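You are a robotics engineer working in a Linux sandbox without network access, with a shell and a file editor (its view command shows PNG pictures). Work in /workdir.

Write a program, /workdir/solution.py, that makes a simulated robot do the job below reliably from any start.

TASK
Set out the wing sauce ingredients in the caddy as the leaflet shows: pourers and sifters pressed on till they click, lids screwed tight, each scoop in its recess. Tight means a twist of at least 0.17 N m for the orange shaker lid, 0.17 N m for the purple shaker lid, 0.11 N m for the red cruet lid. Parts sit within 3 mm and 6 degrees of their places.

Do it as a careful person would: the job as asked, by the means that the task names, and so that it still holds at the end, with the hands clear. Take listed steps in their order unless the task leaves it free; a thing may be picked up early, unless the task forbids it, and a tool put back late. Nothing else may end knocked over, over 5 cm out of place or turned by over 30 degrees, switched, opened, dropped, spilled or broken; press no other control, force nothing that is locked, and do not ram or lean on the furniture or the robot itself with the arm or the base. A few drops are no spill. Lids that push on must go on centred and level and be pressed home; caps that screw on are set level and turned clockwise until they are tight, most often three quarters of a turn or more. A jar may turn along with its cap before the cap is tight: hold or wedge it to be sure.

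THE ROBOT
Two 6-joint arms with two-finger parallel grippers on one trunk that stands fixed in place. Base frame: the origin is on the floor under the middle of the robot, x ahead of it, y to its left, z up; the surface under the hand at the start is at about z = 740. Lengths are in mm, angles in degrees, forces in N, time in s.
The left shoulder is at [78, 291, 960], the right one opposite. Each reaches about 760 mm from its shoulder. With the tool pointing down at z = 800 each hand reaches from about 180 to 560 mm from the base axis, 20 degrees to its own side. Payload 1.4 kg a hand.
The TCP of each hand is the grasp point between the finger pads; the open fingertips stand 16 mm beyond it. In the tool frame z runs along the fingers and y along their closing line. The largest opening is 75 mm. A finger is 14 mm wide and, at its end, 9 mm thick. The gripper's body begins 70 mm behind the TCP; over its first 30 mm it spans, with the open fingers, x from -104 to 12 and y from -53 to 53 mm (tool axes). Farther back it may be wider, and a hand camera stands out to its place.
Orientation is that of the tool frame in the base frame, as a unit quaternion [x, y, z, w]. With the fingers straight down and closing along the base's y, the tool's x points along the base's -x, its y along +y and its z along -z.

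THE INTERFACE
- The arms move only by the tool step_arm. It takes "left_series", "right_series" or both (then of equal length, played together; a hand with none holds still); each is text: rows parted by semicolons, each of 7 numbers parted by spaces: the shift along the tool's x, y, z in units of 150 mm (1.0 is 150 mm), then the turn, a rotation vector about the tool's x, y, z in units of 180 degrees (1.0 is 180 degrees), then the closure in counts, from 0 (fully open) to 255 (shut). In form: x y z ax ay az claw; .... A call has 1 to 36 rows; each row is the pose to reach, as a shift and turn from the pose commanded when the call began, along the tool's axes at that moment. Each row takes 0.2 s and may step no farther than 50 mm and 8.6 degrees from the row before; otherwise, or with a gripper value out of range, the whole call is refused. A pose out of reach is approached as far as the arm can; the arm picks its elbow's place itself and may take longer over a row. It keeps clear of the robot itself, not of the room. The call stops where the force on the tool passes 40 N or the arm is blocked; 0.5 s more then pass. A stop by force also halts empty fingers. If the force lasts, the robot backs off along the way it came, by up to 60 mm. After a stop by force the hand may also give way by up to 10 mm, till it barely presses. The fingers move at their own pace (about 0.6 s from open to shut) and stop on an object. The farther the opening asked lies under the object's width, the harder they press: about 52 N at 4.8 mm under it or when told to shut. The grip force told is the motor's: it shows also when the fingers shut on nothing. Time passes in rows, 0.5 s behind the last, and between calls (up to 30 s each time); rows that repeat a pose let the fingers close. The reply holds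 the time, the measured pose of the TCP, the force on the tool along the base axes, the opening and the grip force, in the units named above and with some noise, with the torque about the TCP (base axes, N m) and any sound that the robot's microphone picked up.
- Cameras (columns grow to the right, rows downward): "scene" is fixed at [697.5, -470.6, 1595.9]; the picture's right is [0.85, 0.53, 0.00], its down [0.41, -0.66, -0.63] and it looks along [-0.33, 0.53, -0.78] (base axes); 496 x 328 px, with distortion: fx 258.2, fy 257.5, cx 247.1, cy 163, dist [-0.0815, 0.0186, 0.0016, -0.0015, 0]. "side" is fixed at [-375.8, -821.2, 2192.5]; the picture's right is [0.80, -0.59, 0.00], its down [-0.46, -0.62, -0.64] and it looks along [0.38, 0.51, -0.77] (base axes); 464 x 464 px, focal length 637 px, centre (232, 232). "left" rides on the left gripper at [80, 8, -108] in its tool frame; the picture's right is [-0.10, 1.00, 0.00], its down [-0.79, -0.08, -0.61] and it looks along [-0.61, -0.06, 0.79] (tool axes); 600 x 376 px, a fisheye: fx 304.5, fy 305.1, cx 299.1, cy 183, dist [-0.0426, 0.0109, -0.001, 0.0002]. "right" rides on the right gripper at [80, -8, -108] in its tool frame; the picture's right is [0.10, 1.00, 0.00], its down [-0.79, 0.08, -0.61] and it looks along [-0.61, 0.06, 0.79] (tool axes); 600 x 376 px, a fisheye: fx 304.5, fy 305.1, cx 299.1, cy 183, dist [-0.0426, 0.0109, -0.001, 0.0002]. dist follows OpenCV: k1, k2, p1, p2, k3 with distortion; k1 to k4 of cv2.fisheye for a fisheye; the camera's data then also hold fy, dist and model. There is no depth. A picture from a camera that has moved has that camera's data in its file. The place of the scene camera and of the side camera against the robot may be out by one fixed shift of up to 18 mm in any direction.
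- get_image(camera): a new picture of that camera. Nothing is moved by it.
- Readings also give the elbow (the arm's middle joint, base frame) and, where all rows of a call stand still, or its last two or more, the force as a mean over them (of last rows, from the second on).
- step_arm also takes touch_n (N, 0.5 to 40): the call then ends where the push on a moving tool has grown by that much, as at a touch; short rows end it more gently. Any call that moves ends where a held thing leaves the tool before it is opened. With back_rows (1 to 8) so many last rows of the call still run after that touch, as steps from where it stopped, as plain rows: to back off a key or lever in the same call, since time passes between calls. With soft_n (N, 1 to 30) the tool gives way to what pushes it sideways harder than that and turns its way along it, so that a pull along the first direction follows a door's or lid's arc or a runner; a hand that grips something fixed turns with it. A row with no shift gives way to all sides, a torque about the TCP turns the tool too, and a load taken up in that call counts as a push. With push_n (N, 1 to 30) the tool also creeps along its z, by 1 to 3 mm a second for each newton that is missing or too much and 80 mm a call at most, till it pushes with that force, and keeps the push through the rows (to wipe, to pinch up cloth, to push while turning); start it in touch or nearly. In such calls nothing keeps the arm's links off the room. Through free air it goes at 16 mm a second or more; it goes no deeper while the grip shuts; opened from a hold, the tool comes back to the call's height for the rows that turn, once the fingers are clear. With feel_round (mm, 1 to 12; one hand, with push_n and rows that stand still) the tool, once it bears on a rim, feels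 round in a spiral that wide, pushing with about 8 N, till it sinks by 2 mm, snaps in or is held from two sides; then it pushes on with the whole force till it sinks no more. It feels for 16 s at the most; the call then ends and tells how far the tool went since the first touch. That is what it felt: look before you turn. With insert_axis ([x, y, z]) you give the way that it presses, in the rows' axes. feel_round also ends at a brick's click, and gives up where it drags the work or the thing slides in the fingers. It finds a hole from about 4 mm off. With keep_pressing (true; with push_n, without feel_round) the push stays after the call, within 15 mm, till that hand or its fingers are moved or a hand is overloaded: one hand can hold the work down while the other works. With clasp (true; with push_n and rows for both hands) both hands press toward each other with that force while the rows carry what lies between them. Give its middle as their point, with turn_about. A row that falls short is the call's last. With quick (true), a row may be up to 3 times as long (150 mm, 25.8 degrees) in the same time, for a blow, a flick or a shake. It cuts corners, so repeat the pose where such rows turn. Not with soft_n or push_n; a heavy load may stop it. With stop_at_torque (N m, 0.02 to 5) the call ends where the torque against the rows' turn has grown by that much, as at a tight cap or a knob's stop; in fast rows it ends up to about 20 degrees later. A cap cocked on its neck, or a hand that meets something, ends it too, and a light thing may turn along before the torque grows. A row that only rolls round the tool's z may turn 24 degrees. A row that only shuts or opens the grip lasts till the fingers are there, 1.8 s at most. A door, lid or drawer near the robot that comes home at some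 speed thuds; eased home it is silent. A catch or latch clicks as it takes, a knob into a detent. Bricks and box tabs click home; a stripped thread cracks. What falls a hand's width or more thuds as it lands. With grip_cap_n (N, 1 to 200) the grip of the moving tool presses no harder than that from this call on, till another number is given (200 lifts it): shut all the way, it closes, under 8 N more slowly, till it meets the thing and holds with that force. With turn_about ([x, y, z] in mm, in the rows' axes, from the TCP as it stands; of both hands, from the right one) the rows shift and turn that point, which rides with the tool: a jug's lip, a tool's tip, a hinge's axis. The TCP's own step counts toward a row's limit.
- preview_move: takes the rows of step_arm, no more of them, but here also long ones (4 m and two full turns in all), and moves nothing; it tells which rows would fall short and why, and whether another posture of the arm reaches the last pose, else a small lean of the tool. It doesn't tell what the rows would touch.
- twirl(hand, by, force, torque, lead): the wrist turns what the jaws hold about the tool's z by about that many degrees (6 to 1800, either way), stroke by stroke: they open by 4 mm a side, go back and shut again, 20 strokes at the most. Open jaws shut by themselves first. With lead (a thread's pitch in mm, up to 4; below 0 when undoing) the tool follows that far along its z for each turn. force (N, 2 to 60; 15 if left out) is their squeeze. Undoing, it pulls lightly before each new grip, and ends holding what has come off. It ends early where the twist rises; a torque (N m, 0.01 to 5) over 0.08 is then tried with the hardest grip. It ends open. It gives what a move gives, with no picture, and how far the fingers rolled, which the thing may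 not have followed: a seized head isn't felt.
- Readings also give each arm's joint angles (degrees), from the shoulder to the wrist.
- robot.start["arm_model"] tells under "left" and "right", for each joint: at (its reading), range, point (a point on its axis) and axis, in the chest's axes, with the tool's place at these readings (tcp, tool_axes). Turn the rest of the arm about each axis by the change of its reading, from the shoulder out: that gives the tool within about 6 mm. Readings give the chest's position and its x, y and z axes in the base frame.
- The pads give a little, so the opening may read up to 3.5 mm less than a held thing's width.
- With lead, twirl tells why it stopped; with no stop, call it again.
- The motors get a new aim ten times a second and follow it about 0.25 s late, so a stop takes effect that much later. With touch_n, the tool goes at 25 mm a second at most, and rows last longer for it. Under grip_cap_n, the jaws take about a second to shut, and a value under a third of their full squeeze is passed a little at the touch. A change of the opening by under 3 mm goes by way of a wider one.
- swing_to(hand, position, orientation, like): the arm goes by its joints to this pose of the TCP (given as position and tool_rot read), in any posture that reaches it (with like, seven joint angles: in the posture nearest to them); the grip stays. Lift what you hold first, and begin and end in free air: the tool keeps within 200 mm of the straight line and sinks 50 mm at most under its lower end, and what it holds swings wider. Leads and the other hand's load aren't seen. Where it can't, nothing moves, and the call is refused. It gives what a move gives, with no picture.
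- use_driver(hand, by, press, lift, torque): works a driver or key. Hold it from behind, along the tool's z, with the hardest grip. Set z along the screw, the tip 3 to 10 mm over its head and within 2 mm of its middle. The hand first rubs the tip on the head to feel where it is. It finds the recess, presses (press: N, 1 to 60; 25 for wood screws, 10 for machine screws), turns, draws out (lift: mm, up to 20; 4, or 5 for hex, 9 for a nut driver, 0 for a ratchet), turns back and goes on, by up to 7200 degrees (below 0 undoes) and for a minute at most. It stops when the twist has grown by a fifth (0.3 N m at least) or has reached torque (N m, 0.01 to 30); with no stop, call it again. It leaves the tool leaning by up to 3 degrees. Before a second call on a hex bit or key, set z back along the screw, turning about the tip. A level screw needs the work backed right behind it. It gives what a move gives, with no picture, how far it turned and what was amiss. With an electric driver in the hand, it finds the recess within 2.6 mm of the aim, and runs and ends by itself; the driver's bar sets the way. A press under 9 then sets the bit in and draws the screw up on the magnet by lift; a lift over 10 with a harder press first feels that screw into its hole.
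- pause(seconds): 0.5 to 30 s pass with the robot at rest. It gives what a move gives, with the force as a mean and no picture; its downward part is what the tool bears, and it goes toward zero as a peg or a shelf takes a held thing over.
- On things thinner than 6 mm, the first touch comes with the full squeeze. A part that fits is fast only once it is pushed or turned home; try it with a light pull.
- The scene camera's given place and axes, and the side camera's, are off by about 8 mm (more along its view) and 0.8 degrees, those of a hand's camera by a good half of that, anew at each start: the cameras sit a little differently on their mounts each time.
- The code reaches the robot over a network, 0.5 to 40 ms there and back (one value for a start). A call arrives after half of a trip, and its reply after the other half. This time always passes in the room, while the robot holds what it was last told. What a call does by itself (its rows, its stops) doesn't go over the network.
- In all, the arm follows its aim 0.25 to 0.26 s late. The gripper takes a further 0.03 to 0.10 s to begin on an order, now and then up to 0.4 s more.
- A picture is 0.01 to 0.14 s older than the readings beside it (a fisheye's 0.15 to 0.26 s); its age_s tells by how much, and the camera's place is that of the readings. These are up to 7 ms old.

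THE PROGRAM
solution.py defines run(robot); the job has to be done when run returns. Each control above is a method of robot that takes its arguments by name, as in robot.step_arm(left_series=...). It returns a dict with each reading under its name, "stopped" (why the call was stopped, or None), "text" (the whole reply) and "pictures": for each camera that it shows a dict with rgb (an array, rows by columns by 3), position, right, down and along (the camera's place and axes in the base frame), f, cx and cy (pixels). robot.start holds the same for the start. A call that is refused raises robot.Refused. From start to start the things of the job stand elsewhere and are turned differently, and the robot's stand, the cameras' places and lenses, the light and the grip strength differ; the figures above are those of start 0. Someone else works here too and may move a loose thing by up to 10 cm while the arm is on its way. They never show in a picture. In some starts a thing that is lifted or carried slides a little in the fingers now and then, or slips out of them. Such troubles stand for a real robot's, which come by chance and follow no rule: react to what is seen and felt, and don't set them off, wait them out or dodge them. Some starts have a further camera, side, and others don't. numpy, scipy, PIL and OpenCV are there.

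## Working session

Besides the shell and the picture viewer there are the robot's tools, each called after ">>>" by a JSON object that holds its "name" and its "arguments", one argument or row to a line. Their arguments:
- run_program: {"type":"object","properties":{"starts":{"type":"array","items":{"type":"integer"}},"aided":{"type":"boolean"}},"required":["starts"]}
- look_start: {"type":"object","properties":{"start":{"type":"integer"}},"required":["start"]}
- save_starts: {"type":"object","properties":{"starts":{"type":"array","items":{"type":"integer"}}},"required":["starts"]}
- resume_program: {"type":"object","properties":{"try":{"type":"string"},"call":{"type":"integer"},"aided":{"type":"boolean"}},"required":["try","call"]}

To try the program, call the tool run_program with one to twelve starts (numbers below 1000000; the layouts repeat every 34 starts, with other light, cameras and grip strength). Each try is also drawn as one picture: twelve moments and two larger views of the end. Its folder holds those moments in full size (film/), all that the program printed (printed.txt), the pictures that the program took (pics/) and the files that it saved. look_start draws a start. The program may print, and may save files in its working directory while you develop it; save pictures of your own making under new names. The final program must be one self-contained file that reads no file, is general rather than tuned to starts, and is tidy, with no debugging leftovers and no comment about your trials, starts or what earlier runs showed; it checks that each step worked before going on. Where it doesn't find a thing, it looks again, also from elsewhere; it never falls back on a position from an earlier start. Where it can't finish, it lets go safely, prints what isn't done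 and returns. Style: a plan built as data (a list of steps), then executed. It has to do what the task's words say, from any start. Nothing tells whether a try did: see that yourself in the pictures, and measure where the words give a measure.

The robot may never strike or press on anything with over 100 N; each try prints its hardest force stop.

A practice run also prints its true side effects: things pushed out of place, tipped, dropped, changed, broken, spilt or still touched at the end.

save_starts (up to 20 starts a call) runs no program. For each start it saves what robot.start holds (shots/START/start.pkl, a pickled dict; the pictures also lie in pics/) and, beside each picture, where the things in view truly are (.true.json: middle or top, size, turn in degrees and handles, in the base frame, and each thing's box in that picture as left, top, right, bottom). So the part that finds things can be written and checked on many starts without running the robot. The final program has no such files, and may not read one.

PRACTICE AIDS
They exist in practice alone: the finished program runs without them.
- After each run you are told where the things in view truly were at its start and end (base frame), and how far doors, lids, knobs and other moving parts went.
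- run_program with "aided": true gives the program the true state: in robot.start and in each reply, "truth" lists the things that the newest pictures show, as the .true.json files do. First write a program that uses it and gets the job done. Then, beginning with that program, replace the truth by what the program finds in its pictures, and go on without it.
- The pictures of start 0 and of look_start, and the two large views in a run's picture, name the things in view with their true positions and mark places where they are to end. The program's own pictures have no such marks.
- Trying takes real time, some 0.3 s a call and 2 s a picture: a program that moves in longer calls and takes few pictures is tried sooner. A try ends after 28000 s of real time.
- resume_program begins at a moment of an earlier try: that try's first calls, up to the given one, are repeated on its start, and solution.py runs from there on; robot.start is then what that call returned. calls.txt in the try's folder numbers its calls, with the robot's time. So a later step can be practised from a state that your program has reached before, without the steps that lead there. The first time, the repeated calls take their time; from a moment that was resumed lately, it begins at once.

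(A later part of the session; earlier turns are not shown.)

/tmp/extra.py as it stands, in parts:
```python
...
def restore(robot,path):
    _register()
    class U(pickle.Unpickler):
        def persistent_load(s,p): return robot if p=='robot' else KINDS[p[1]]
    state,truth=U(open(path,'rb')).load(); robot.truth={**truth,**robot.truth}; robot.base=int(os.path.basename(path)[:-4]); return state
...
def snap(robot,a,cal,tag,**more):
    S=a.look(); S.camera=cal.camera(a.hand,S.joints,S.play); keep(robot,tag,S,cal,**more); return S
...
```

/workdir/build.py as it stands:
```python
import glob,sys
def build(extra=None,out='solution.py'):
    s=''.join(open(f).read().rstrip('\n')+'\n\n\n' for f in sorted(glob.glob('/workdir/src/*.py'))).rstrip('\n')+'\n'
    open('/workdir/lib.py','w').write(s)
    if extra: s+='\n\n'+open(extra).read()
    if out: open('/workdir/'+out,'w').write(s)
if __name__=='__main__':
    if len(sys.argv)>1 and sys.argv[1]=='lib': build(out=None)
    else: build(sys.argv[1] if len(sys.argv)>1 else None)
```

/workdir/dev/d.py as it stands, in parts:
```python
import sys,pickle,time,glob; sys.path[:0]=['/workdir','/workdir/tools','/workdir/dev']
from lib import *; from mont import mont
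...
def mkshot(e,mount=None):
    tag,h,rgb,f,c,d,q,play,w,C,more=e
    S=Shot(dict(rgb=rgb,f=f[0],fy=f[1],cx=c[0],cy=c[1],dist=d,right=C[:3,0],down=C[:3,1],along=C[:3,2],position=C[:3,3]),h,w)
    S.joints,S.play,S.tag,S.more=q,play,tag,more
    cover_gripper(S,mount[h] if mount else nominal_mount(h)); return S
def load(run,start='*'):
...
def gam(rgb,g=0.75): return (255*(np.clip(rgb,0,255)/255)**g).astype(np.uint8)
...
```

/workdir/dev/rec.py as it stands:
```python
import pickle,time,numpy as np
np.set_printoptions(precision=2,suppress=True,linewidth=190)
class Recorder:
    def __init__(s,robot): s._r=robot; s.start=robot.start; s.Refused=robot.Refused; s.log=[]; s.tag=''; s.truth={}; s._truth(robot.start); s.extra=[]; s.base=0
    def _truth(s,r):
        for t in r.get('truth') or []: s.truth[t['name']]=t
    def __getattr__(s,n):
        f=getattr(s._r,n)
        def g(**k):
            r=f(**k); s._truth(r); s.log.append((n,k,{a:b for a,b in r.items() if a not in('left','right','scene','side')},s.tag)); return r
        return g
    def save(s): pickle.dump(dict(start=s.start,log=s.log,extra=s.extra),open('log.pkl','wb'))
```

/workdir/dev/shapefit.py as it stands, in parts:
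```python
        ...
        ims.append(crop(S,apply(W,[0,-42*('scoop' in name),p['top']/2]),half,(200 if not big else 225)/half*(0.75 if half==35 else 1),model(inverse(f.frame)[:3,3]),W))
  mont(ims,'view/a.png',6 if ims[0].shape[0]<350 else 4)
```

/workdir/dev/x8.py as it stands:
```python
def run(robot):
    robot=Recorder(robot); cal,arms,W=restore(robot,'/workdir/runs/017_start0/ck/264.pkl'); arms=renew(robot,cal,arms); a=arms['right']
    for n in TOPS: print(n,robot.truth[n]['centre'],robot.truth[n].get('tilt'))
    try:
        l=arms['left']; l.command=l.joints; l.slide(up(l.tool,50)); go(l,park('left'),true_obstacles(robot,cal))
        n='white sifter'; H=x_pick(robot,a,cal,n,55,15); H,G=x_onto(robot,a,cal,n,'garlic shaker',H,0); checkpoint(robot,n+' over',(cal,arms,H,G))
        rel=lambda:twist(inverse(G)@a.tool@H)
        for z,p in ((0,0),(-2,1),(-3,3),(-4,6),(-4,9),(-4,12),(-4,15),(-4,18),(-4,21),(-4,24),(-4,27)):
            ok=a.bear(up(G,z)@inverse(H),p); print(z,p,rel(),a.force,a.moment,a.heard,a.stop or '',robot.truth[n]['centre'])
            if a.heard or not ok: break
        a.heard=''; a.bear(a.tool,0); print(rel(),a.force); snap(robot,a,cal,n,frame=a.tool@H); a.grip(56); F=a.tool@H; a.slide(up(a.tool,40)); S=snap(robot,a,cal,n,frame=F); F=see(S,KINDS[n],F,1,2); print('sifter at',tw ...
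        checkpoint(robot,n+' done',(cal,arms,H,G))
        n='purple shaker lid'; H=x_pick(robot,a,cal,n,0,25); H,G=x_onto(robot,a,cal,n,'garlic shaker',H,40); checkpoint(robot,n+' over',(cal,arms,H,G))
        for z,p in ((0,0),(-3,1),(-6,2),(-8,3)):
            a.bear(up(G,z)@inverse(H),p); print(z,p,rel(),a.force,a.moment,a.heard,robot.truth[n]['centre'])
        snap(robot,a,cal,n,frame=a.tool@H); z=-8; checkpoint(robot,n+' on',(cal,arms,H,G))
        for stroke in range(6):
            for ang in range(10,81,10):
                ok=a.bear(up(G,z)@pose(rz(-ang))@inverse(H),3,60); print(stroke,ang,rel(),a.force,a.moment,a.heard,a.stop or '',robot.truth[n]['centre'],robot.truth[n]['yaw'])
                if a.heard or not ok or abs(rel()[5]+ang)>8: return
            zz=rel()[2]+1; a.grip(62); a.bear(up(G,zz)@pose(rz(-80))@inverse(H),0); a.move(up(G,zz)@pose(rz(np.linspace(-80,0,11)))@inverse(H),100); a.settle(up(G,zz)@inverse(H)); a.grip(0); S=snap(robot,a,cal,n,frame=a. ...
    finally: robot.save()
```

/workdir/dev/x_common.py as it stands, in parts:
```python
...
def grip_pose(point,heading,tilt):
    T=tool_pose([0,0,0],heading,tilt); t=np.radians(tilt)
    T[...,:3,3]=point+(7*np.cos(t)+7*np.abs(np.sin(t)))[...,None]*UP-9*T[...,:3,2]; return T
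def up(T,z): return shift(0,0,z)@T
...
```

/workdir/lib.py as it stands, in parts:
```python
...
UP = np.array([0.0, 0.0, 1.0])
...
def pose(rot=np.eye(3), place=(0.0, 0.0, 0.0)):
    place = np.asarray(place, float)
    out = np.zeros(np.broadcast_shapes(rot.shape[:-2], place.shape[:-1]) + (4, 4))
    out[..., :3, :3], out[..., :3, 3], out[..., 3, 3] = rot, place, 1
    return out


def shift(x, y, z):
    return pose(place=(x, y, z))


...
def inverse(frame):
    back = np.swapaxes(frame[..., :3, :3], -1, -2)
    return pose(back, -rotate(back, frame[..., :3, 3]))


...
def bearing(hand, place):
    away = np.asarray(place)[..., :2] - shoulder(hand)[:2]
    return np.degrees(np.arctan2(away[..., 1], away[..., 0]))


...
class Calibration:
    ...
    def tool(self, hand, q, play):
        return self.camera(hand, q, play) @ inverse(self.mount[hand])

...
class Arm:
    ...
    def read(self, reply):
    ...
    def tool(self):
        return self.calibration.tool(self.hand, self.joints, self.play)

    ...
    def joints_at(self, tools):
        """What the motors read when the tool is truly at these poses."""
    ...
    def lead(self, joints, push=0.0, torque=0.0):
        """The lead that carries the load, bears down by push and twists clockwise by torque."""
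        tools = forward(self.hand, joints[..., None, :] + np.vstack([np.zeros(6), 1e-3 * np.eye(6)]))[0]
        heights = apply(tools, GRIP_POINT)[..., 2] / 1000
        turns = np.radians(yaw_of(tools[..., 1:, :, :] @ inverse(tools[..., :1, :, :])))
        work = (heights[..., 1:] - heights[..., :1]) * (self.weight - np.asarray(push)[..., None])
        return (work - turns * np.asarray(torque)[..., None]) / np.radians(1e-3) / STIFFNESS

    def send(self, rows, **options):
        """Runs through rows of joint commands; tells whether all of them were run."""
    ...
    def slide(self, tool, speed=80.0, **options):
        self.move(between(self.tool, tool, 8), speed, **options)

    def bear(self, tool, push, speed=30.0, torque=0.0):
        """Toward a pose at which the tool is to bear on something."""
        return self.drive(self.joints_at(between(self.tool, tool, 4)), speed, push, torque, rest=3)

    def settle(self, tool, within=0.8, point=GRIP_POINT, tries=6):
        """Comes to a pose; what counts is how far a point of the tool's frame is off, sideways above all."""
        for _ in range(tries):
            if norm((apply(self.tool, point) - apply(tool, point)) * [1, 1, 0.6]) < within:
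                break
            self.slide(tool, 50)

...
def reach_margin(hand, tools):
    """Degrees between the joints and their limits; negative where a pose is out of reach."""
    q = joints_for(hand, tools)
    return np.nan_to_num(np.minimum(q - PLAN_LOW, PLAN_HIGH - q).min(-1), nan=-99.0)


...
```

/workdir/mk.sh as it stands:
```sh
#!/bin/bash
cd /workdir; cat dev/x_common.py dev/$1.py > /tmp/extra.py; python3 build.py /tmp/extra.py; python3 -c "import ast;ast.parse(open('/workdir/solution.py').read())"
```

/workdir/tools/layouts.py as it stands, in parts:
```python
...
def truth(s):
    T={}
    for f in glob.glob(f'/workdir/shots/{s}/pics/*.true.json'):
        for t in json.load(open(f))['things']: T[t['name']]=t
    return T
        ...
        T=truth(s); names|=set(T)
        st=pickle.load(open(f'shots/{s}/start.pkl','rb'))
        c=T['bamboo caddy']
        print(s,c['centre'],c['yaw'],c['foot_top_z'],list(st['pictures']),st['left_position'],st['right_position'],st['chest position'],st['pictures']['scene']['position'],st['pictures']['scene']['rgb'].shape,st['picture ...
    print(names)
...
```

```bash
cd /workdir && cat tools/layouts.py tools/mont.py dev/x4.py; ls shots/1 shots/1/pics; python3 - <<'E'
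import sys,json,pickle; sys.path.insert(0,'/workdir/dev')
from d import *
from PIL import Image
ims=[]
for s in range(34):
    P=pickle.load(open(f'shots/{s}/start.pkl','rb'))['pictures']['scene']
    R=np.array([P['right'],P['down'],P['along']]); K=np.array([[P['f'],0,P['cx']],[0,P['fy'],P['cy']],[0,0,1]])
    X,Y=np.meshgrid(np.arange(1000,60,-5.),np.arange(900,-600,-5.),indexing='ij'); pts=np.stack([X,Y,0*X+744],-1).reshape(-1,3)
    uv=cv2.projectPoints((pts-P['position'])@R.T,np.zeros(3),np.zeros(3),K,np.array(P['dist']))[0].reshape(X.shape+(2,)).astype(np.float32)
    im=gam(cv2.remap(P['rgb'],uv,None,cv2.INTER_LINEAR)); cv2.putText(im,str(s),(3,14),0,.5,(255,255,0),1); ims.append(im)
ims+= [0*ims[0]]
Image.fromarray(np.vstack([np.hstack(ims[i:i+5]) for i in range(0,35,5)])).save('view/a.png')
E
```

```text
import json,glob,pickle,cv2,numpy as np
def truth(s):
    T={}
    for f in glob.glob(f'/workdir/shots/{s}/pics/*.true.json'):
        for t in json.load(open(f))['things']: T[t['name']]=t
    return T
if __name__=='__main__':
    names=set()
    for s in range(34):
        T=truth(s); names|=set(T)
        st=pickle.load(open(f'shots/{s}/start.pkl','rb'))
        c=T['bamboo caddy']
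        print(s,c['centre'],c['yaw'],c['foot_top_z'],list(st['pictures']),st['left_position'],st['right_position'],st['chest position'],st['pictures']['scene']['position'],st['pictures']['scene']['rgb'].shape,st['pictures']['left']['rgb'].shape,st['pictures']['left']['f'])
    print(names)
    for n in sorted(names):
        A=np.array([truth(s)[n]['centre']+truth(s)[n]['size']+[truth(s)[n]['tilt']] for s in range(34) if n in truth(s)])
        print(n,len(A),A.min(0),A.max(0))
import cv2,numpy as np
def mont(ims,out,cols=3,scale=1,labels=None,bgr=False):
    L=[]
    for i,im in enumerate(ims):
        im=np.ascontiguousarray(im if bgr else im[...,::-1])
        if scale!=1: im=cv2.resize(im,None,fx=scale,fy=scale,interpolation=cv2.INTER_CUBIC if scale>1 else cv2.INTER_AREA)
        cv2.putText(im,str(labels[i] if labels is not None else i),(3,16),0,0.55,(0,255,255),1,cv2.LINE_AA); L.append(im)
    H=max(x.shape[0] for x in L); W=max(x.shape[1] for x in L)
    L=[np.pad(x,((0,H-x.shape[0]),(0,W-x.shape[1]),(0,0))) for x in L]
    while len(L)%cols: L.append(L[0]*0)
    cv2.imwrite(out,np.vstack([np.hstack(L[i:i+cols]) for i in range(0,len(L),cols)]))
CLOSE=True
def run(robot):
    robot=Recorder(robot); cal=Calibration(); arms={h:Arm(robot,h,cal) for h in SIDE}
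    try:
        calibrate(robot,arms,cal,6,['right','left']); robot.truth['red lid']=dict(centre=[452,-262,752],size=[30,30,18],yaw=0,foot_top_z=[744,762]); F=true_frames(robot,cal); obs=true_obstacles(robot,cal); rng=np.random.default_rng(0)
        high=obs+[(pose(),Block(2000,3000,0,0,880,x=1100))]
        for h,spots in (('left',[(270,300,5),(270,580,5),(560,650,25),(600,400,25),(560,130,20)]),('right',[(260,50,0),(280,-180,0),(280,-400,0),(580,-350,25),(600,-100,25)])):
            a=arms[h]
            for x,y,tl in spots:
                at=np.array([x,y,750.]); C=np.array([aim(h,at,d,None,t,off) for d in range(300,460,20) for t in range(-20,51,5) for off in (12,18,24)])
                C=C[reach_margin(h,C)>0]; C=C[clearance(h,C,hand_balls(75),high)>15]; eye=apply(C,[80,0,-108])-at
                P=C[np.argmin(np.degrees(np.arccos(unit(eye)[:,2]))+0.2*abs(norm(eye)-370))]
                if go(a,P,high,1): keep(robot,'survey',a.look(),cal)
            for n,t in (robot.truth.items() if CLOSE else ()):
                if ('cruet' in n or n.endswith('shaker'))!=(h=='left') or 'caddy' in n: continue
                at=F[n][:3,3]+[0,0,t['size'][2]*0.55]
                for want in (15,35,60,45):
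                    D=(215 if t['size'][2]>50 else 185 if 'scoop' in n else 160)
                    C=np.array([aim(h,at,d,bearing(h,at)+dh,tl,off) for d in (D,D+30,D+70) for dh in range(-80,81,20) for tl in range(-20,71,5) for off in (21,27)])
                    good=(reach_margin(h,C)>0); C=C[good]; C=C[clearance(h,C,hand_balls(75),obs)>22]
                    if not len(C): continue
                    eye=apply(C,[80,0,-108])-at; ang=np.degrees(np.arccos(unit(eye)[:,2])); P=C[np.argmin(abs(ang-want)+0.12*norm(eye)+rng.uniform(0,8,len(C)))]
                    if go(a,P,obs,1): keep(robot,n,a.look(),cal,frame=F[n])
            go(a,park(h),obs,0)
        robot.extra.append(('frames',true_frames(robot,cal)))
    finally: robot.save()
shots/1:
pics
start.pkl

shots/1/pics:
000_left.json
000_left.png
000_left.true.json
000_right.json
000_right.png
000_right.true.json
000_scene.json
000_scene.png
000_scene.true.json
000_side.json
000_side.png
000_side.true.json
```

View /workdir/view/a.png

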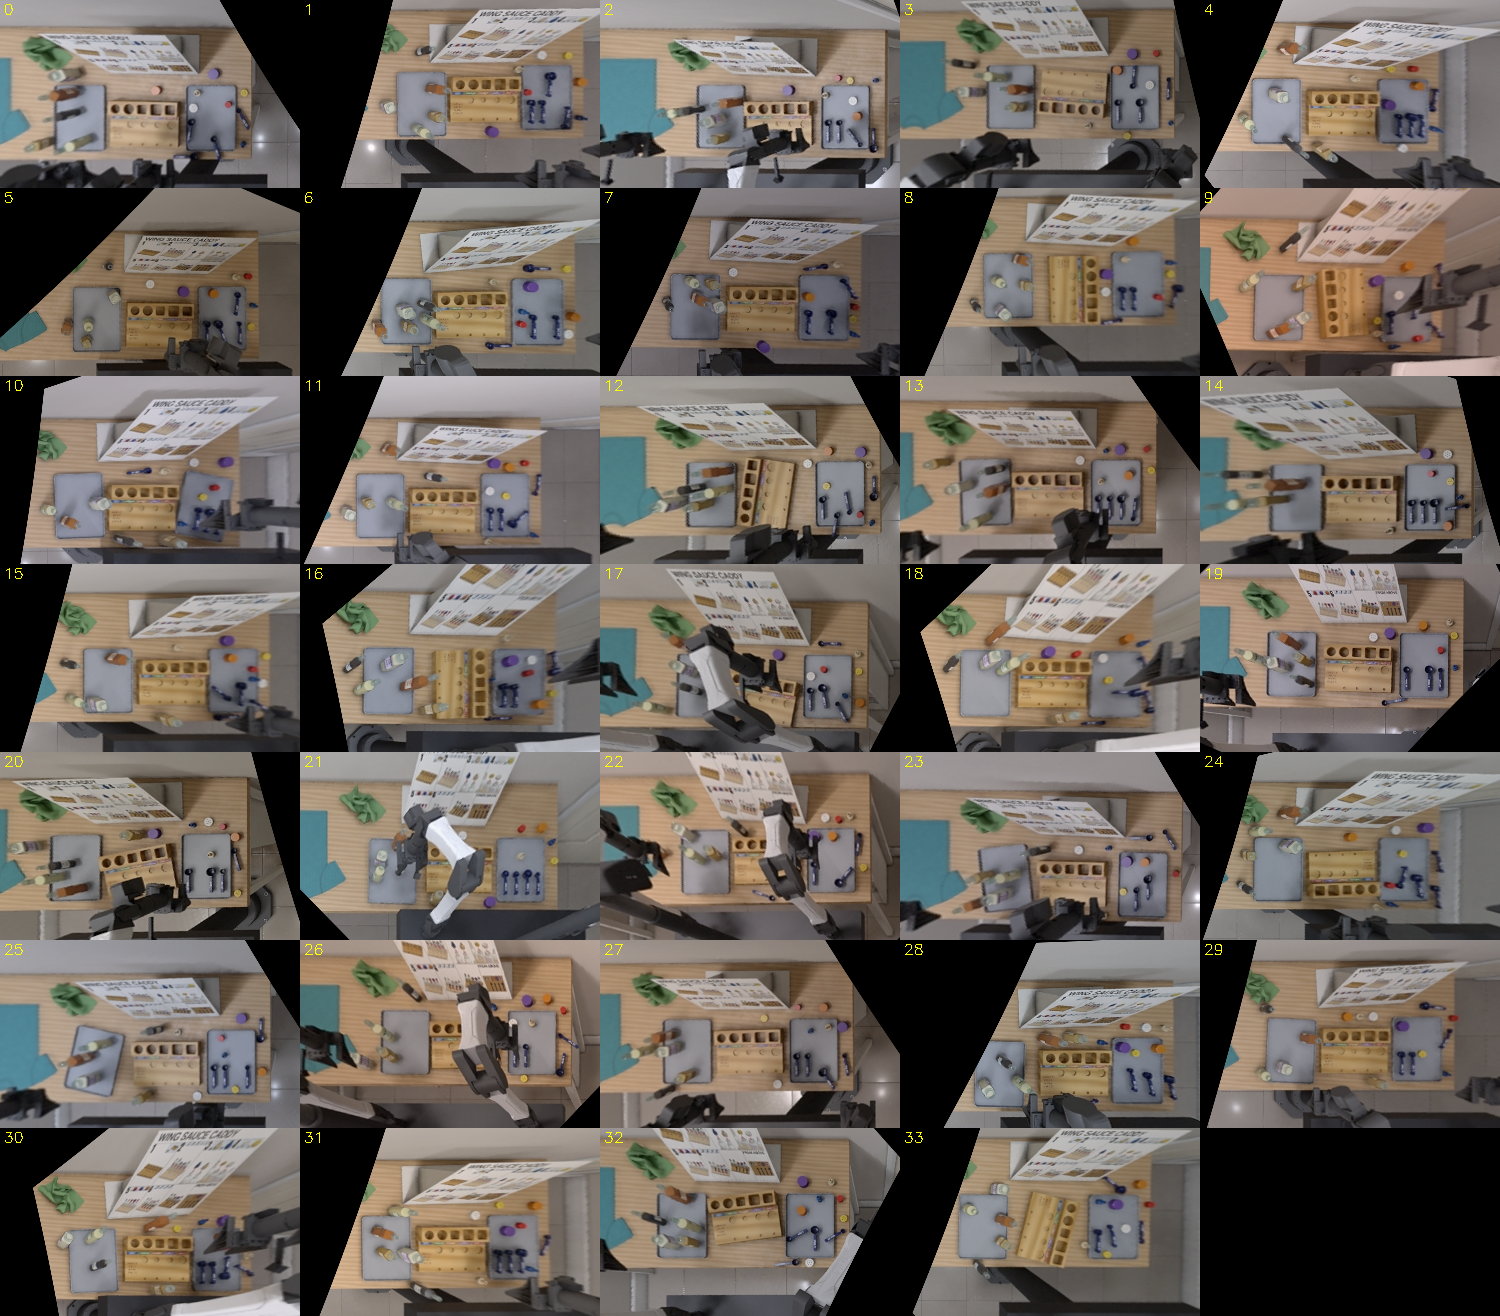

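```bash
cd /workdir && sed -i "s/x_pick(robot,a,cal,n,55,15)/x_pick(robot,a,cal,n,55,36)/; s/x_pick(robot,a,cal,n,0,25); H,G=x_onto(robot,a,cal,n,'garlic shaker',H,40)/x_pick(robot,a,cal,n,0,40); H,G=x_onto(robot,a,cal,n,'garlic shaker',H,20)/; s/range(10,81,10)/range(10,51,10)/; s/rz(-80)/rz(-50)/; s/linspace(-80,0,11)/linspace(-50,0,11)/; s/range(6)/range(12)/" dev/x8.py && ./mk.sh x8 && python3 - <<'E'
import sys; sys.path.insert(0,'/workdir/dev')
from d import *
exec(open('/workdir/dev/x_common.py').read())
p=np.array([441.6,96.4,844.])
for t in (30,36,40,45):
    print(t,[round(float(reach_margin('right',up(grip_pose(p,bearing('right',p)+dh,np.array(t)),z)))) for z in (0,45) for dh in (-45,-30,-15,0,20,30,45)])
p=np.array([610,-168,745.])
for t in (30,36,40,45): print(t,reach_margin('right',up(grip_pose(p,bearing('right',p),np.array(t)),45)))
E
```

```text
30 [23, 32, 37, 38, 36, 32, 23, 11, 23, 29, 30, 27, 23, 11]
36 [34, 43, 49, 50, 47, 43, 34, 25, 36, 42, 44, 41, 36, 25]
40 [40, 50, 55, 57, 54, 50, 40, 33, 44, 50, 52, 48, 44, 33]
45 [44, 54, 63, 65, 61, 54, 44, 41, 52, 58, 60, 56, 52, 41]
30 36.974598242842646
36 48.907851791648454
40 55.64689762165814
45 63.06273271980855
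```

>>> {"name": "resume_program", "arguments": {
  "try": "017_start0",
  "call": 264,
  "aided": true
}}

```text
start 0: the program ran to its end; ended at 664 s after 247 calls; force stops 0; side effects: cd sifter garlic is still touched; picture: runs/025_start0/film.png
truly, at the start (base frame, mm): bamboo caddy middle [380.0, 159.0, 757.0], turned -91.0 degrees; soy cruet middle [434.0, 489.0, 805.0], turned -63.0 degrees; vinegar cruet middle [303.0, 439.0, 807.0], turned 92.0 degrees; ginger shaker middle [295.0, 616.0, 784.0], turned 0.0 degrees; garlic shaker middle [614.0, 501.0, 787.0], turned -62.0 degrees; maple cruet middle [528.0, 499.0, 808.0], turned 59.0 degrees; half tablespoon scoop middle [345.0, -57.0, 752.0], turned -99.0 degrees; half teaspoon scoop middle [402.0, -312.0, 748.0], turned -61.0 degrees; teaspoon scoop middle [264.0, -183.0, 752.0], turned -73.0 degrees; tablespoon scoop middle [220.0, -35.0, 750.0], turned -180.0 degrees; blue pourer middle [277.0, -313.0, 754.0], turned 118.0 degrees; beige pourer middle [528.0, -92.0, 758.0], turned 131.0 degrees; yellow sifter middle [528.0, -316.0, 745.0], turned -118.0 degrees; orange shaker lid middle [540.0, 106.0, 750.0], turned 82.0 degrees; white sifter middle [455.0, -72.0, 749.0], turned -90.0 degrees; purple shaker lid middle [620.0, -169.0, 750.0], turned -39.0 degrees
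truly, at the end (base frame, mm): bamboo caddy middle [380.0, 159.0, 757.0], turned -91.0 degrees; soy cruet middle [456.0, 284.0, 811.0], turned -93.0 degrees; vinegar cruet middle [455.0, 222.0, 813.0], turned 50.0 degrees; ginger shaker middle [455.0, 161.0, 794.0], turned -92.0 degrees; garlic shaker middle [453.0, 95.0, 797.0], turned -97.0 degrees; maple cruet middle [528.0, 499.0, 808.0], turned 59.0 degrees; half tablespoon scoop middle [345.0, -57.0, 752.0], turned -99.0 degrees; half teaspoon scoop middle [402.0, -312.0, 748.0], turned -61.0 degrees; teaspoon scoop middle [264.0, -183.0, 752.0], turned -73.0 degrees; tablespoon scoop middle [220.0, -35.0, 750.0], turned -180.0 degrees; blue pourer middle [277.0, -313.0, 754.0], turned 118.0 degrees; beige pourer middle [528.0, -92.0, 758.0], turned 131.0 degrees; yellow sifter middle [528.0, -316.0, 745.0], turned -118.0 degrees; orange shaker lid middle [540.0, 106.0, 750.0], turned 83.0 degrees; white sifter middle [453.0, 95.0, 842.0], turned 6.0 degrees; purple shaker lid middle [598.0, 29.0, 765.0], turned -25.0 degrees
, 29.0, 765.0] -25.0
8 40 [ -1.33  -1.78  -3.75  -0.59   0.06 -39.62] [-1.24 -1.9   4.51] [-0.01  0.02  0.06]   [598.0, 29.0, 765.0] -25.0
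8 50 [ -1.33  -1.68  -3.21  -0.75   0.14 -49.74] [-1.13 -1.55  5.  ] [0.04 0.04 0.03]   [598.0, 29.0, 765.0] -25.0
   see purple shaker lid d [0.5  0.11 6.45 1.58 1.6  0.  ] sup 0.39 seen 0.81
CHECKPOINT purple shaker lid regrip 475
9 10 [  3.66  -0.74  -1.78   0.01  -0.85 -10.39] [ 0.37 -0.57  4.93] [-0.03  0.   -0.03]   [598.0, 29.0, 765.0] -25.0
9 20 [  3.72  -0.91  -1.72   0.23  -0.64 -19.84] [-0.51 -1.48  4.38] [-0.01  0.01  0.01]   [598.0, 29.0, 765.0] -25.0
9 30 [  3.8   -0.86  -1.8    0.46  -1.04 -30.15] [-0.48 -1.27  2.8 ] [-0.03 -0.04  0.01]   [598.0, 29.0, 765.0] -25.0
9 40 [  3.69  -1.05  -2.27   0.46  -0.93 -40.4 ] [-0.22 -1.13  3.41] [-0.02 -0.02  0.01]   [598.0, 29.0, 765.0] -25.0
9 50 [  4.    -1.2   -2.02   0.17  -0.82 -50.17] [-0.69 -1.71  3.56] [-0.01 -0.01  0.  ]   [598.0, 29.0, 765.0] -25.0
   see purple shaker lid d [-2.16  1.31 -1.13 -2.59 -0.23 -0.  ] sup 0.43 seen 0.65
CHECKPOINT purple shaker lid regrip 487
10 10 [-2.81 -1.51 -3.85 -0.07  0.39 -9.56] [-0.95 -1.03  6.46] [-0.05 -0.02  0.02]   [598.0, 29.0, 765.0] -25.0
10 20 [ -2.77  -1.33  -4.28  -0.21   0.3  -19.59] [-1.6  -2.21  7.07] [-0.03 -0.01  0.01]   [598.0, 29.0, 765.0] -25.0
10 30 [ -3.19  -1.08  -4.27  -0.53   0.15 -29.81] [-1.26 -2.35  4.77] [0.06 0.08 0.04]   [598.0, 29.0, 765.0] -25.0
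10 40 [ -2.85  -1.32  -4.17  -0.59   0.29 -39.47] [-1.63 -2.02  4.5 ] [0.07 0.   0.03]   [598.0, 29.0, 765.0] -25.0
10 50 [ -2.77  -1.63  -4.17  -0.14   0.22 -49.31] [-1.45 -2.03  4.23] [0.01 0.03 0.04]   [598.0, 29.0, 765.0] -25.0
   see purple shaker lid d [-0.29  0.51 -1.65 -1.74  0.98 -0.  ] sup 0.45 seen 0.63
CHECKPOINT purple shaker lid regrip 499
11 10 [ 0.13 -0.82 -4.37  0.13 -0.22 -9.4 ] [-0.41 -0.75  5.34] [-0.02  0.02  0.02]   [598.0, 29.0, 765.0] -25.0
11 20 [  0.26  -1.09  -4.49   0.01  -0.27 -19.58] [-0.8  -0.74  5.92] [-0.03  0.    0.02]   [598.0, 29.0, 765.0] -25.0
11 30 [ -0.01  -0.98  -4.47  -0.27  -0.12 -29.88] [-0.12 -1.41  4.72] [0.01 0.06 0.09]   [598.0, 29.0, 765.0] -25.0
11 40 [ -0.12  -1.57  -4.67  -0.07  -0.25 -39.63] [-0.92 -1.47  4.26] [-0.02  0.    0.03]   [598.0, 29.0, 765.0] -25.0
11 50 [ -0.04  -1.62  -4.62  -0.16  -0.15 -49.96] [-1.52 -2.36  4.11] [ 0.03 -0.02  0.07]   [598.0, 29.0, 765.0] -25.0
   see purple shaker lid d [-0.6   0.25 -1.54 -0.61 -0.42 -0.  ] sup 0.43 seen 0.63
CHECKPOINT purple shaker lid regrip 511
```

```bash
cd /workdir && sed -n '6,75p' runs/025_start0/printed.txt | cut -c1-190; python3 - <<'E'
import pickle,numpy as np
L=pickle.load(open('runs/025_start0/log.pkl','rb'))
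last=None
for i,(n,k,r,tag) in enumerate(L['log']):
    m=[t for t in r.get('truth') or [] if 'purple' in t['name']]
    if m and (m[0]['centre'],m[0].get('tilt'))!=last or r.get('heard'):
        last=(m[0]['centre'],m[0].get('tilt')) if m else last; print(i+264+1,n,r.get('clock'),r.get('right_position'),r.get('right_width'),r.get('stopped'),r.get('heard'),last)
E
```

```text
   see white sifter d [ 0.04  0.64  1.41  0.11  0.5  -0.  ] sup 0.66 seen 1.00
   see white sifter d [ 0.15 -0.28 -0.02  0.06  0.61 -0.  ] sup 0.70 seen 1.00
at         tool [444.6  -73.61 763.56] F [-0.18  0.03  0.37] M [ 0.02 -0.01  0.01] w 57.1  []
shut       tool [444.43 -73.47 763.46] F [-0.21 -0.17  0.55] M [0.02 0.03 0.02] w 41.5  []
   see white sifter d [ 0.27 -0.14  0.16  0.02  0.23  0.  ] sup 0.84 seen 0.73
held [-1.62 -0.06 -0.31 -0.11  0.1  -0.13]
lifted     tool [444.98 -73.41 810.57] F [-0.21 -0.04 -0.15] M [ 0.03 -0.03  0.03] w 41.5  []
   see white sifter d [-0.53 -0.29 -0.24 -0.14 -0.01 -0.  ] sup 0.86 seen 0.74
   caddy d [-0.1  -0.53  0.12  0.    0.06 -0.02] sup 0.92 seen 0.36 sur 0.7
   see white sifter d [-0.59  0.17 -0.24 -0.   -0.1   0.  ] sup 0.79 seen 0.76
   bottle [62.63 74.08  9.98  0.02  0.01 -0.18] 0.5877026901398074 0.9032258064516131
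   caddy d [ 0.19 -0.04  0.11  0.07  0.04 -0.01] sup 0.91 seen 0.40 sur 0.5
   see white sifter d [-0.33 -0.02 -0.2  -0.01 -0.07 -0.  ] sup 0.81 seen 0.76
   bottle [62.38 74.17 10.    0.03  0.04 -0.02] 0.6159602252111427 0.8605619146722165
   caddy d [ 0.53  0.65 -0.08  0.04  0.   -0.04] sup 0.89 seen 0.43 sur 1.1
   see white sifter d [-0.17 -0.05 -0.15 -0.01 -0.04 -0.  ] sup 0.81 seen 0.76
   bottle [62.39 74.28 10.02  0.04  0.05 -0.29] 0.6360141701585187 0.6758584807492196
over [-0.34 -0.33  4.79 -0.02 -0.01  0.04]
CHECKPOINT white sifter over 299
0 0 [-0.61 -0.43 -0.01 -0.    0.28  0.06] [0.11 0.33 1.35] [-0.01  0.06  0.02]   [453.0, 95.0, 848.0]
-2 1 [ 0.71 -0.68 -1.78 -0.12 -0.21  0.07] [-1.03 -0.55  1.21] [-0.02  0.    0.  ]   [453.0, 95.0, 847.0]
-3 3 [ 2.13 -0.87 -5.42 -0.16 -0.59  0.12] [ 0.18 -0.05  4.49] [0.04 0.   0.03]   [452.0, 94.0, 843.0]
-4 6 [ 2.42 -0.62 -6.49 -0.04 -0.61 -0.07] [0.21 0.55 7.01] [ 0.03 -0.01  0.02]   [452.0, 94.0, 843.0]
-4 9 [ 2.66 -0.89 -7.39 -0.23 -0.68  0.2 ] [0.3  0.47 8.19] [ 0.05  0.   -0.05]   [452.0, 94.0, 843.0]
-4 12 [ 4.   -1.31 -9.16 -0.18 -0.95  0.01] [ 0.29  0.44 11.06] [ 0.07 -0.13  0.  ] snap  [452.0, 94.0, 842.0]
[ 1.43 -0.61 -5.49  0.03 -0.21 -0.08] [-0.92 -1.15  1.82]
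   see white sifter d [-0.45 -0.24  1.21  0.12  0.1   0.  ] sup 0.77 seen 1.00
sifter at [ 1.27 -0.87 -4.77  0.12 -0.14 -0.15]
CHECKPOINT white sifter done 312
   see purple shaker lid d [ 1.26  1.74  0.72  0.33 -0.37  0.  ] sup 0.92 seen 1.00
   see purple shaker lid d [-0.49  0.38  0.19  0.12 -0.24  0.  ] sup 0.92 seen 1.00
at         tool [ 605.45 -166.25  761.91] F [-0.17 -0.04  0.44] M [0.01 0.02 0.01] w 64.3  []
shut       tool [ 606.36 -166.52  761.6 ] F [ 0.   -0.03  0.04] M [-0.01  0.02 -0.01] w 49.2  []
   see purple shaker lid d [ 0.08  0.52  0.19  0.2  -0.26  0.  ] sup 0.93 seen 0.71
held [-0.14  0.13 -1.48  0.14  0.07 -0.13]
lifted     tool [ 605.19 -166.36  808.45] F [ 0.89  0.17 -0.49] M [ 0.03 -0.03  0.01] w 49.2  []
   see purple shaker lid d [-0.31  0.05  0.06 -0.14 -0.03 -0.  ] sup 0.88 seen 0.68
   caddy d [-0.41 -0.03  0.25 -0.01  0.07 -0.05] sup 0.87 seen 0.39 sur 0.6
   see purple shaker lid d [ 0.47  0.23 -0.01  0.03 -0.05  0.  ] sup 0.84 seen 0.70
   bottle [62.56 73.94  9.98  0.01 -0.   -0.  ] 0.4815087622189708 0.8720083246618108
   caddy d [-0.13 -0.32 -0.14 -0.02  0.02 -0.03] sup 0.86 seen 0.41 sur 0.6
   see purple shaker lid d [ 0.02  0.05 -0.06  0.06 -0.08 -0.  ] sup 0.85 seen 0.71
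   bottle [62.23 73.9  10.08  0.02 -0.    0.31] 0.5523261527201256 0.8418314255983351
   caddy d [-0.29 -0.31  0.03 -0.02  0.02  0.  ] sup 0.87 seen 0.45 sur 0.6
   see purple shaker lid d [ 0.03 -0.   -0.05  0.08 -0.06  0.  ] sup 0.77 seen 0.71
   bottle [61.91 74.09 10.18  0.03 -0.01  0.24] 0.6148171605339875 0.5738813735691988
over [-0.26 -0.08  3.97  0.06  0.    0.05]
CHECKPOINT purple shaker lid over 340
0 0 [ 1.08  0.56  3.09  0.21 -0.26 -0.23] [-0.17 -0.12  2.65] [-0.04  0.04  0.  ]  [453.0, 97.0, 857.0]
-3 1 [ 0.89  0.85  2.64  0.37 -0.36 -0.15] [-1.   -1.56  3.68] [-0.05  0.01 -0.04]  [453.0, 97.0, 857.0]
-6 2 [ 0.93  0.17  2.17  0.38 -0.6  -0.3 ] [-2.06 -1.95  5.32] [-0.05  0.01 -0.02]  [453.0, 97.0, 857.0]
-8 3 [ 0.98  0.88  1.77  0.42 -0.47 -0.12] [-1.23 -1.44  7.  ] [-0.16  0.12  0.01]  [453.0, 97.0, 857.0]
CHECKPOINT purple shaker lid on 346
0 10 [ 3.64  1.07  2.56  0.86 -1.03 -9.93] [0.15 0.07 6.23] [-0.05  0.07  0.05]   [456.0, 98.0, 857.0] 4.0
0 20 [  5.76   0.73   2.25   0.82  -1.4  -20.38] [-0.93 -1.96  5.57] [0.04 0.06 0.04]   [459.0, 98.0, 857.0] -7.0
0 30 [  6.11   0.05   1.99   0.72  -1.27 -30.32] [-0.97 -1.89  5.  ] [0.01 0.1  0.02]   [459.0, 97.0, 857.0] -17.0
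0 40 [  6.28  -1.02   2.18   0.72  -1.09 -40.22] [-0.92 -2.17  4.65] [-0.04  0.04  0.04]   [460.0, 97.0, 857.0] -27.0
0 50 [  7.46  -0.99   2.27   0.61  -1.45 -50.34] [-0.74 -2.74  5.05] [0.   0.03 0.06]   [461.0, 97.0, 857.0] -37.0
   see purple shaker lid d [-0.74  0.42  1.24  0.7  -1.59  0.  ] sup 0.34 seen 0.85
CHECKPOINT purple shaker lid regrip 359
1 10 [ -0.13  -1.7   -1.76   0.15   0.04 -10.2 ] [-0.33 -1.42  6.33] [-0.03  0.02  0.04]   [598.0, 29.0, 765.0] -25.0
1 20 [  1.66  -0.96  -1.7    0.1   -0.28 -20.21] [-1.81 -1.66  7.58] [0.   0.04 0.03]   [598.0, 29.0, 765.0] -25.0
1 30 [  0.18  -2.19  -2.05  -0.22  -0.21 -30.27] [-1.66 -2.04  5.21] [ 0.02 -0.02 -0.02]   [598.0, 29.0, 765.0] -25.0
1 40 [  0.22  -2.48  -2.31  -0.26  -0.58 -40.21] [-1.47 -2.02  5.13] [-0.03  0.   -0.02]   [598.0, 29.0, 765.0] -25.0
1 50 [  0.57  -2.3   -2.47  -0.12  -0.55 -50.35] [-1.9  -2.35  5.27] [-0.02  0.01  0.  ]   [598.0, 29.0, 765.0] -25.0
   see purple shaker lid d [-1.67  0.52 -2.55  2.81 -0.   -0.01] sup 0.37 seen 0.88
CHECKPOINT purple shaker lid regrip 373
2 10 [ 0.09  0.94 -2.11  0.41 -0.28 -9.89] [-0.09 -0.24  4.77] [ 0.02 -0.01  0.01]   [598.0, 29.0, 765.0] -25.0
2 20 [  1.     1.2   -1.96   0.37  -0.29 -19.45] [-1.27 -1.07  6.62] [0.   0.01 0.04]   [598.0, 29.0, 765.0] -25.0
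2 30 [  0.88   1.08  -2.46   0.42  -0.35 -29.29] [-1.45 -1.93  4.68] [-0.02  0.01  0.02]   [598.0, 29.0, 765.0] -25.0
265 step_arm 277.7 [179.4, -529.1, 1003.2] 75.0 None None ([620.0, -169.0, 750.0], 0)
305 step_arm 329.9 [446.3, 97.0, 862.1] 41.5 None snap ([620.0, -169.0, 750.0], 0)
323 step_arm 351.0 [616.8, -168.4, 767.0] 49.2 None None ([621.0, -169.0, 750.0], 0)
326 step_arm 354.3 [615.7, -168.9, 813.7] 49.2 None None ([620.0, -169.0, 796.0], 0)
327 pause 355.3 [615.7, -168.9, 813.8] 49.2 None None ([620.0, -169.0, 797.0], 0)
329 step_arm 358.6 [450.8, 96.9, 913.1] 49.2 None None ([454.0, 94.0, 893.0], 1)
330 step_arm 359.7 [451.9, 95.3, 912.8] 49.2 None None ([453.0, 95.0, 893.0], 1)
333 step_arm 362.9 [450.4, 96.4, 894.2] 49.2 None None ([453.0, 95.0, 874.0], 1)
336 step_arm 365.8 [449.3, 98.0, 878.8] 49.2 None None ([452.0, 96.0, 859.0], 1)
339 step_arm 368.2 [449.8, 98.5, 879.0] 49.2 None None ([453.0, 96.0, 859.0], 1)
340 step_arm 369.3 [448.8, 98.6, 877.5] 49.2 None None ([452.0, 96.0, 857.0], 1)
341 step_arm 370.9 [449.8, 99.5, 876.7] 49.2 None None ([453.0, 97.0, 857.0], 1)
343 step_arm 374.3 [449.8, 98.8, 875.6] 48.9 None None ([453.0, 97.0, 857.0], 0)
344 step_arm 376.3 [449.7, 99.7, 875.4] 48.9 None None ([453.0, 97.0, 857.0], 1)
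347 step_arm 379.4 [451.0, 100.9, 875.9] 48.9 None None ([456.0, 98.0, 857.0], 0)
348 step_arm 381.6 [452.1, 101.9, 875.4] 48.9 None None ([459.0, 98.0, 857.0], 0)
349 step_arm 383.7 [452.0, 102.4, 875.2] 48.9 None None ([459.0, 97.0, 857.0], 0)
350 step_arm 385.9 [451.8, 102.3, 875.0] 48.9 None None ([460.0, 97.0, 857.0], 0)
351 step_arm 388.0 [452.2, 103.6, 874.5] 48.9 None None ([461.0, 97.0, 857.0], 0)
352 step_arm 389.5 [442.9, 97.4, 857.5] 61.9 None None ([596.0, 30.0, 765.0], 90)
353 step_arm 391.8 [446.1, 103.0, 872.8] 61.9 None None ([598.0, 29.0, 765.0], 90)
```

```bash
cd /workdir
cat > dev/x8.py <<'E'
def run(robot):
    robot=Recorder(robot); cal,arms,H,G=restore(robot,'/workdir/runs/025_start0/ck/340.pkl'); a=arms['right']; n='purple shaker lid'
    G=pose(G[:3,:3],G[:3,3]+[0,-1.2,3]); rel=lambda:np.r_[(a.tool@H)[:3,3]-G[:3,3]]; T=lambda x,y,z:shift(x,y,z)@G@inverse(H)
    tr=lambda:np.array(robot.truth[n]['centre'])-robot.truth['white sifter']['centre']
    def wiggle(R,p,rows=32,per=8,z=-1,c=(0,0)):
        k=np.arange(1,rows+1); r=R*(0.25+0.75*k/rows); ang=2*np.pi*k/per
        way=a.joints_at(np.array([T(c[0]+x,c[1]+y,z) for x,y in zip(r*np.cos(ang),r*np.sin(ang))]+[T(*c,z)]*4))
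        a.send(way+a.lead(way,p))
    try:
        for mode in ('w5 2','w7 3','feel'):
            for off in ((0,0),(2.5,0),(0,-2.5),(-2,2),(0,3.5)):
                a.command=a.joints; a.slide(T(*off,8)); a.settle(T(*off,4),.7)
                a.bear(T(*off,-1),1.5); print(mode,off,'down',rel(),a.force,tr(),end=' ')
                if mode[0]=='w': wiggle(float(mode[1]),float(mode[3]),c=off)
                else:
                    r=robot.step_arm(right_series='0 0 0 0 0 0 255; 0 0 0 0 0 0 255',push_n=6,feel_round=5,insert_axis=list(a.tool[:3,:3].T@-UP)); a.read(r); print([ (k,v) for k,v in r.items() if not k.startswith(('left_','right_','chest')) and 'allow a turn' not in k and k not in('text','pictures','truth')],end='')
                    a.command=a.joints+a.lead(a.joints,a.push)
                print('->',rel(),a.force,tr(),a.heard)
                a.bear(up(a.tool,1),0); a.bear(T(*off,10),0); print('      up',rel(),a.force)
                if mode=='feel': a.command=a.joints
        snap(robot,a,cal,n,frame=a.tool@H)
    finally: robot.save()
E
sed -i 's/a.command=a.joints; a.slide(T(\*off,8))/a.slide(T(*off,8))/' dev/x8.py; ./mk.sh x8
```

```text
(no output)
```

>>> {"name": "resume_program", "arguments": {
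  "try": "025_start0",
  "call": 340,
  "aided": true
}}

```text
start 0: the program ran to its end; ended at 693 s after 135 calls; force stops 0; side effects: cd lid garlic is still touched; picture: runs/026_start0/film.png
truly, at the start (base frame, mm): bamboo caddy middle [380.0, 159.0, 757.0], turned -91.0 degrees; soy cruet middle [434.0, 489.0, 805.0], turned -63.0 degrees; vinegar cruet middle [303.0, 439.0, 807.0], turned 92.0 degrees; ginger shaker middle [295.0, 616.0, 784.0], turned 0.0 degrees; garlic shaker middle [614.0, 501.0, 787.0], turned -62.0 degrees; maple cruet middle [528.0, 499.0, 808.0], turned 59.0 degrees; half tablespoon scoop middle [345.0, -57.0, 752.0], turned -99.0 degrees; half teaspoon scoop middle [402.0, -312.0, 748.0], turned -61.0 degrees; teaspoon scoop middle [264.0, -183.0, 752.0], turned -73.0 degrees; tablespoon scoop middle [220.0, -35.0, 750.0], turned -180.0 degrees; blue pourer middle [277.0, -313.0, 754.0], turned 118.0 degrees; beige pourer middle [528.0, -92.0, 758.0], turned 131.0 degrees; yellow sifter middle [528.0, -316.0, 745.0], turned -118.0 degrees; orange shaker lid middle [540.0, 106.0, 750.0], turned 82.0 degrees; white sifter middle [455.0, -72.0, 749.0], turned -90.0 degrees; purple shaker lid middle [620.0, -169.0, 750.0], turned -39.0 degrees
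truly, at the end (base frame, mm): bamboo caddy middle [380.0, 159.0, 757.0], turned -91.0 degrees; soy cruet middle [456.0, 284.0, 811.0], turned -93.0 degrees; vinegar cruet middle [455.0, 222.0, 813.0], turned 50.0 degrees; ginger shaker middle [455.0, 161.0, 794.0], turned -92.0 degrees; garlic shaker middle [452.0, 96.0, 808.0], turned -91.0 degrees; maple cruet middle [528.0, 499.0, 808.0], turned 59.0 degrees; half tablespoon scoop middle [345.0, -57.0, 752.0], turned -99.0 degrees; half teaspoon scoop middle [402.0, -312.0, 748.0], turned -61.0 degrees; teaspoon scoop middle [264.0, -183.0, 752.0], turned -73.0 degrees; tablespoon scoop middle [220.0, -35.0, 750.0], turned -180.0 degrees; blue pourer middle [277.0, -313.0, 754.0], turned 118.0 degrees; beige pourer middle [528.0, -92.0, 758.0], turned 131.0 degrees; yellow sifter middle [528.0, -316.0, 745.0], turned -118.0 degrees; orange shaker lid middle [540.0, 106.0, 750.0], turned 82.0 degrees; white sifter middle [500.0, 142.0, 762.0], turned 74.0 degrees; purple shaker lid middle [453.0, 98.0, 856.0], turned 18.0 degrees
> [ -1.85  -1.18 -12.41] [0.16 0.88 1.07] [0. 0. 1.] 
      up [-0.71 -1.54 -2.03] [ 0.13  0.15 -2.65]
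w7 3 (2.5, 0) down [ 0.58 -2.5  -5.72] [-0.24  0.24 -1.4 ] [0. 0. 1.] -> [-1.56 -3.5  -9.9 ] [1.27 1.26 0.2 ] [ 1. -2.  4.] 
      up [ 7.78  5.72 23.44] [ 0.23  0.32 -0.41]
w7 3 (0, -2.5) down [-0.97 -3.14 -1.23] [0.36 0.16 1.28] [ 1. -1. 11.] -> [ -2.4   -4.25 -10.08] [1.47 1.71 1.01] [ 0. -1.  3.] 
      up [ 0.55 -1.2   9.62] [ 0.67  0.59 -0.28]
w7 3 (-2, 2) down [-2.5   1.17  0.59] [-0.23 -0.63  4.02] [-2.  2. 14.] -> [-3.18  1.49 -0.65] [0.08 0.5  3.68] [-1.  2. 13.] 
      up [-1.62  2.53  9.55] [ 0.73  0.55 -0.14]
w7 3 (0, 3.5) down [-0.52  2.1   0.87] [-0.04 -0.52  2.99] [ 0.  3. 14.] -> [-2.51  2.82  0.03] [0.71 0.49 4.44] [ 0.  2. 13.] 
      up [-0.71  4.54  9.61] [-0.27 -0.67 -0.18]
feel (0, 0) down [-2.26 -2.03 -7.03] [0.42 0.57 0.49] [-1. -2.  6.] [('stopped', None), ('clock', 573.9), ('the right tool went since the first touch', [-1.6, -2.7, -0.3])]-> [ -2.56  -2.85 -13.48] [-1.11 -0.47  5.74] [0. 0. 1.] 
      up [ 2.83 -4.77 10.52] [-0.86 -1.14 -0.24]
feel (2.5, 0) down [ 1.37 -0.36 -0.12] [-0.98 -0.44  2.27] [ 2.  0. 13.] [('stopped', 'stopped in row 2 (right hand): it sank and bears again, or is held from two sides; the commanded pose is now the measured one'), ('clock', 599.8), ('the right tool went since the first touch', [-2.6, -0.8, -12.7]), ('stopped in row 2 (right hand)', 'it sank and bears again, or is held from two sides; the commanded pose is now the measured one')]-> [ -0.18  -1.85 -12.22] [-1.26 -1.92  5.97] [0. 1. 1.] 
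      up [16.62 18.69 47.47] [-1.05 -0.85 -0.65]
feel (0, -2.5) down [-2.96 -5.33 -7.85] [-0.34  0.13  0.13] [-49. -52.  87.] [('stopped', None), ('clock', 626.0), ('the right tool went since the first touch', [-2.3, -1.5, -0.2])]-> [ -4.03  -0.08 -13.4 ] [-1.15 -0.95  5.85] [-48. -49.  83.] 
      up [2.1  0.44 6.72] [-0.8  -0.09 -2.77]
feel (-2, 2) down [-0.26  2.03  0.46] [ 0.95  1.01 -1.08] [-47. -44.  96.] [('stopped', None), ('clock', 657.3), ('the right tool went since the first touch', [-1.7, -2.3, -0.8])]-> [ -2.94   1.99 -13.12] [-0.55 -1.99  5.93] [-48. -46.  83.] 
      up [-1.82  5.52  5.83] [ 0.14 -0.83 -2.26]
feel (0, 3.5) down [-5.07 -1.49 -7.33] [0.36 0.12 0.31] [-52. -48.  88.] [('stopped', None), ('clock', 688.3), ('the right tool went since the first touch', [2.8, -1.0, -3.7])]-> [ -1.35   0.5  -12.09] [ 0.2  -0.4   3.75] [-48. -47.  83.] 
      up [ 0.09  2.36 -0.99] [ 0.61  0.87 -2.64]
```

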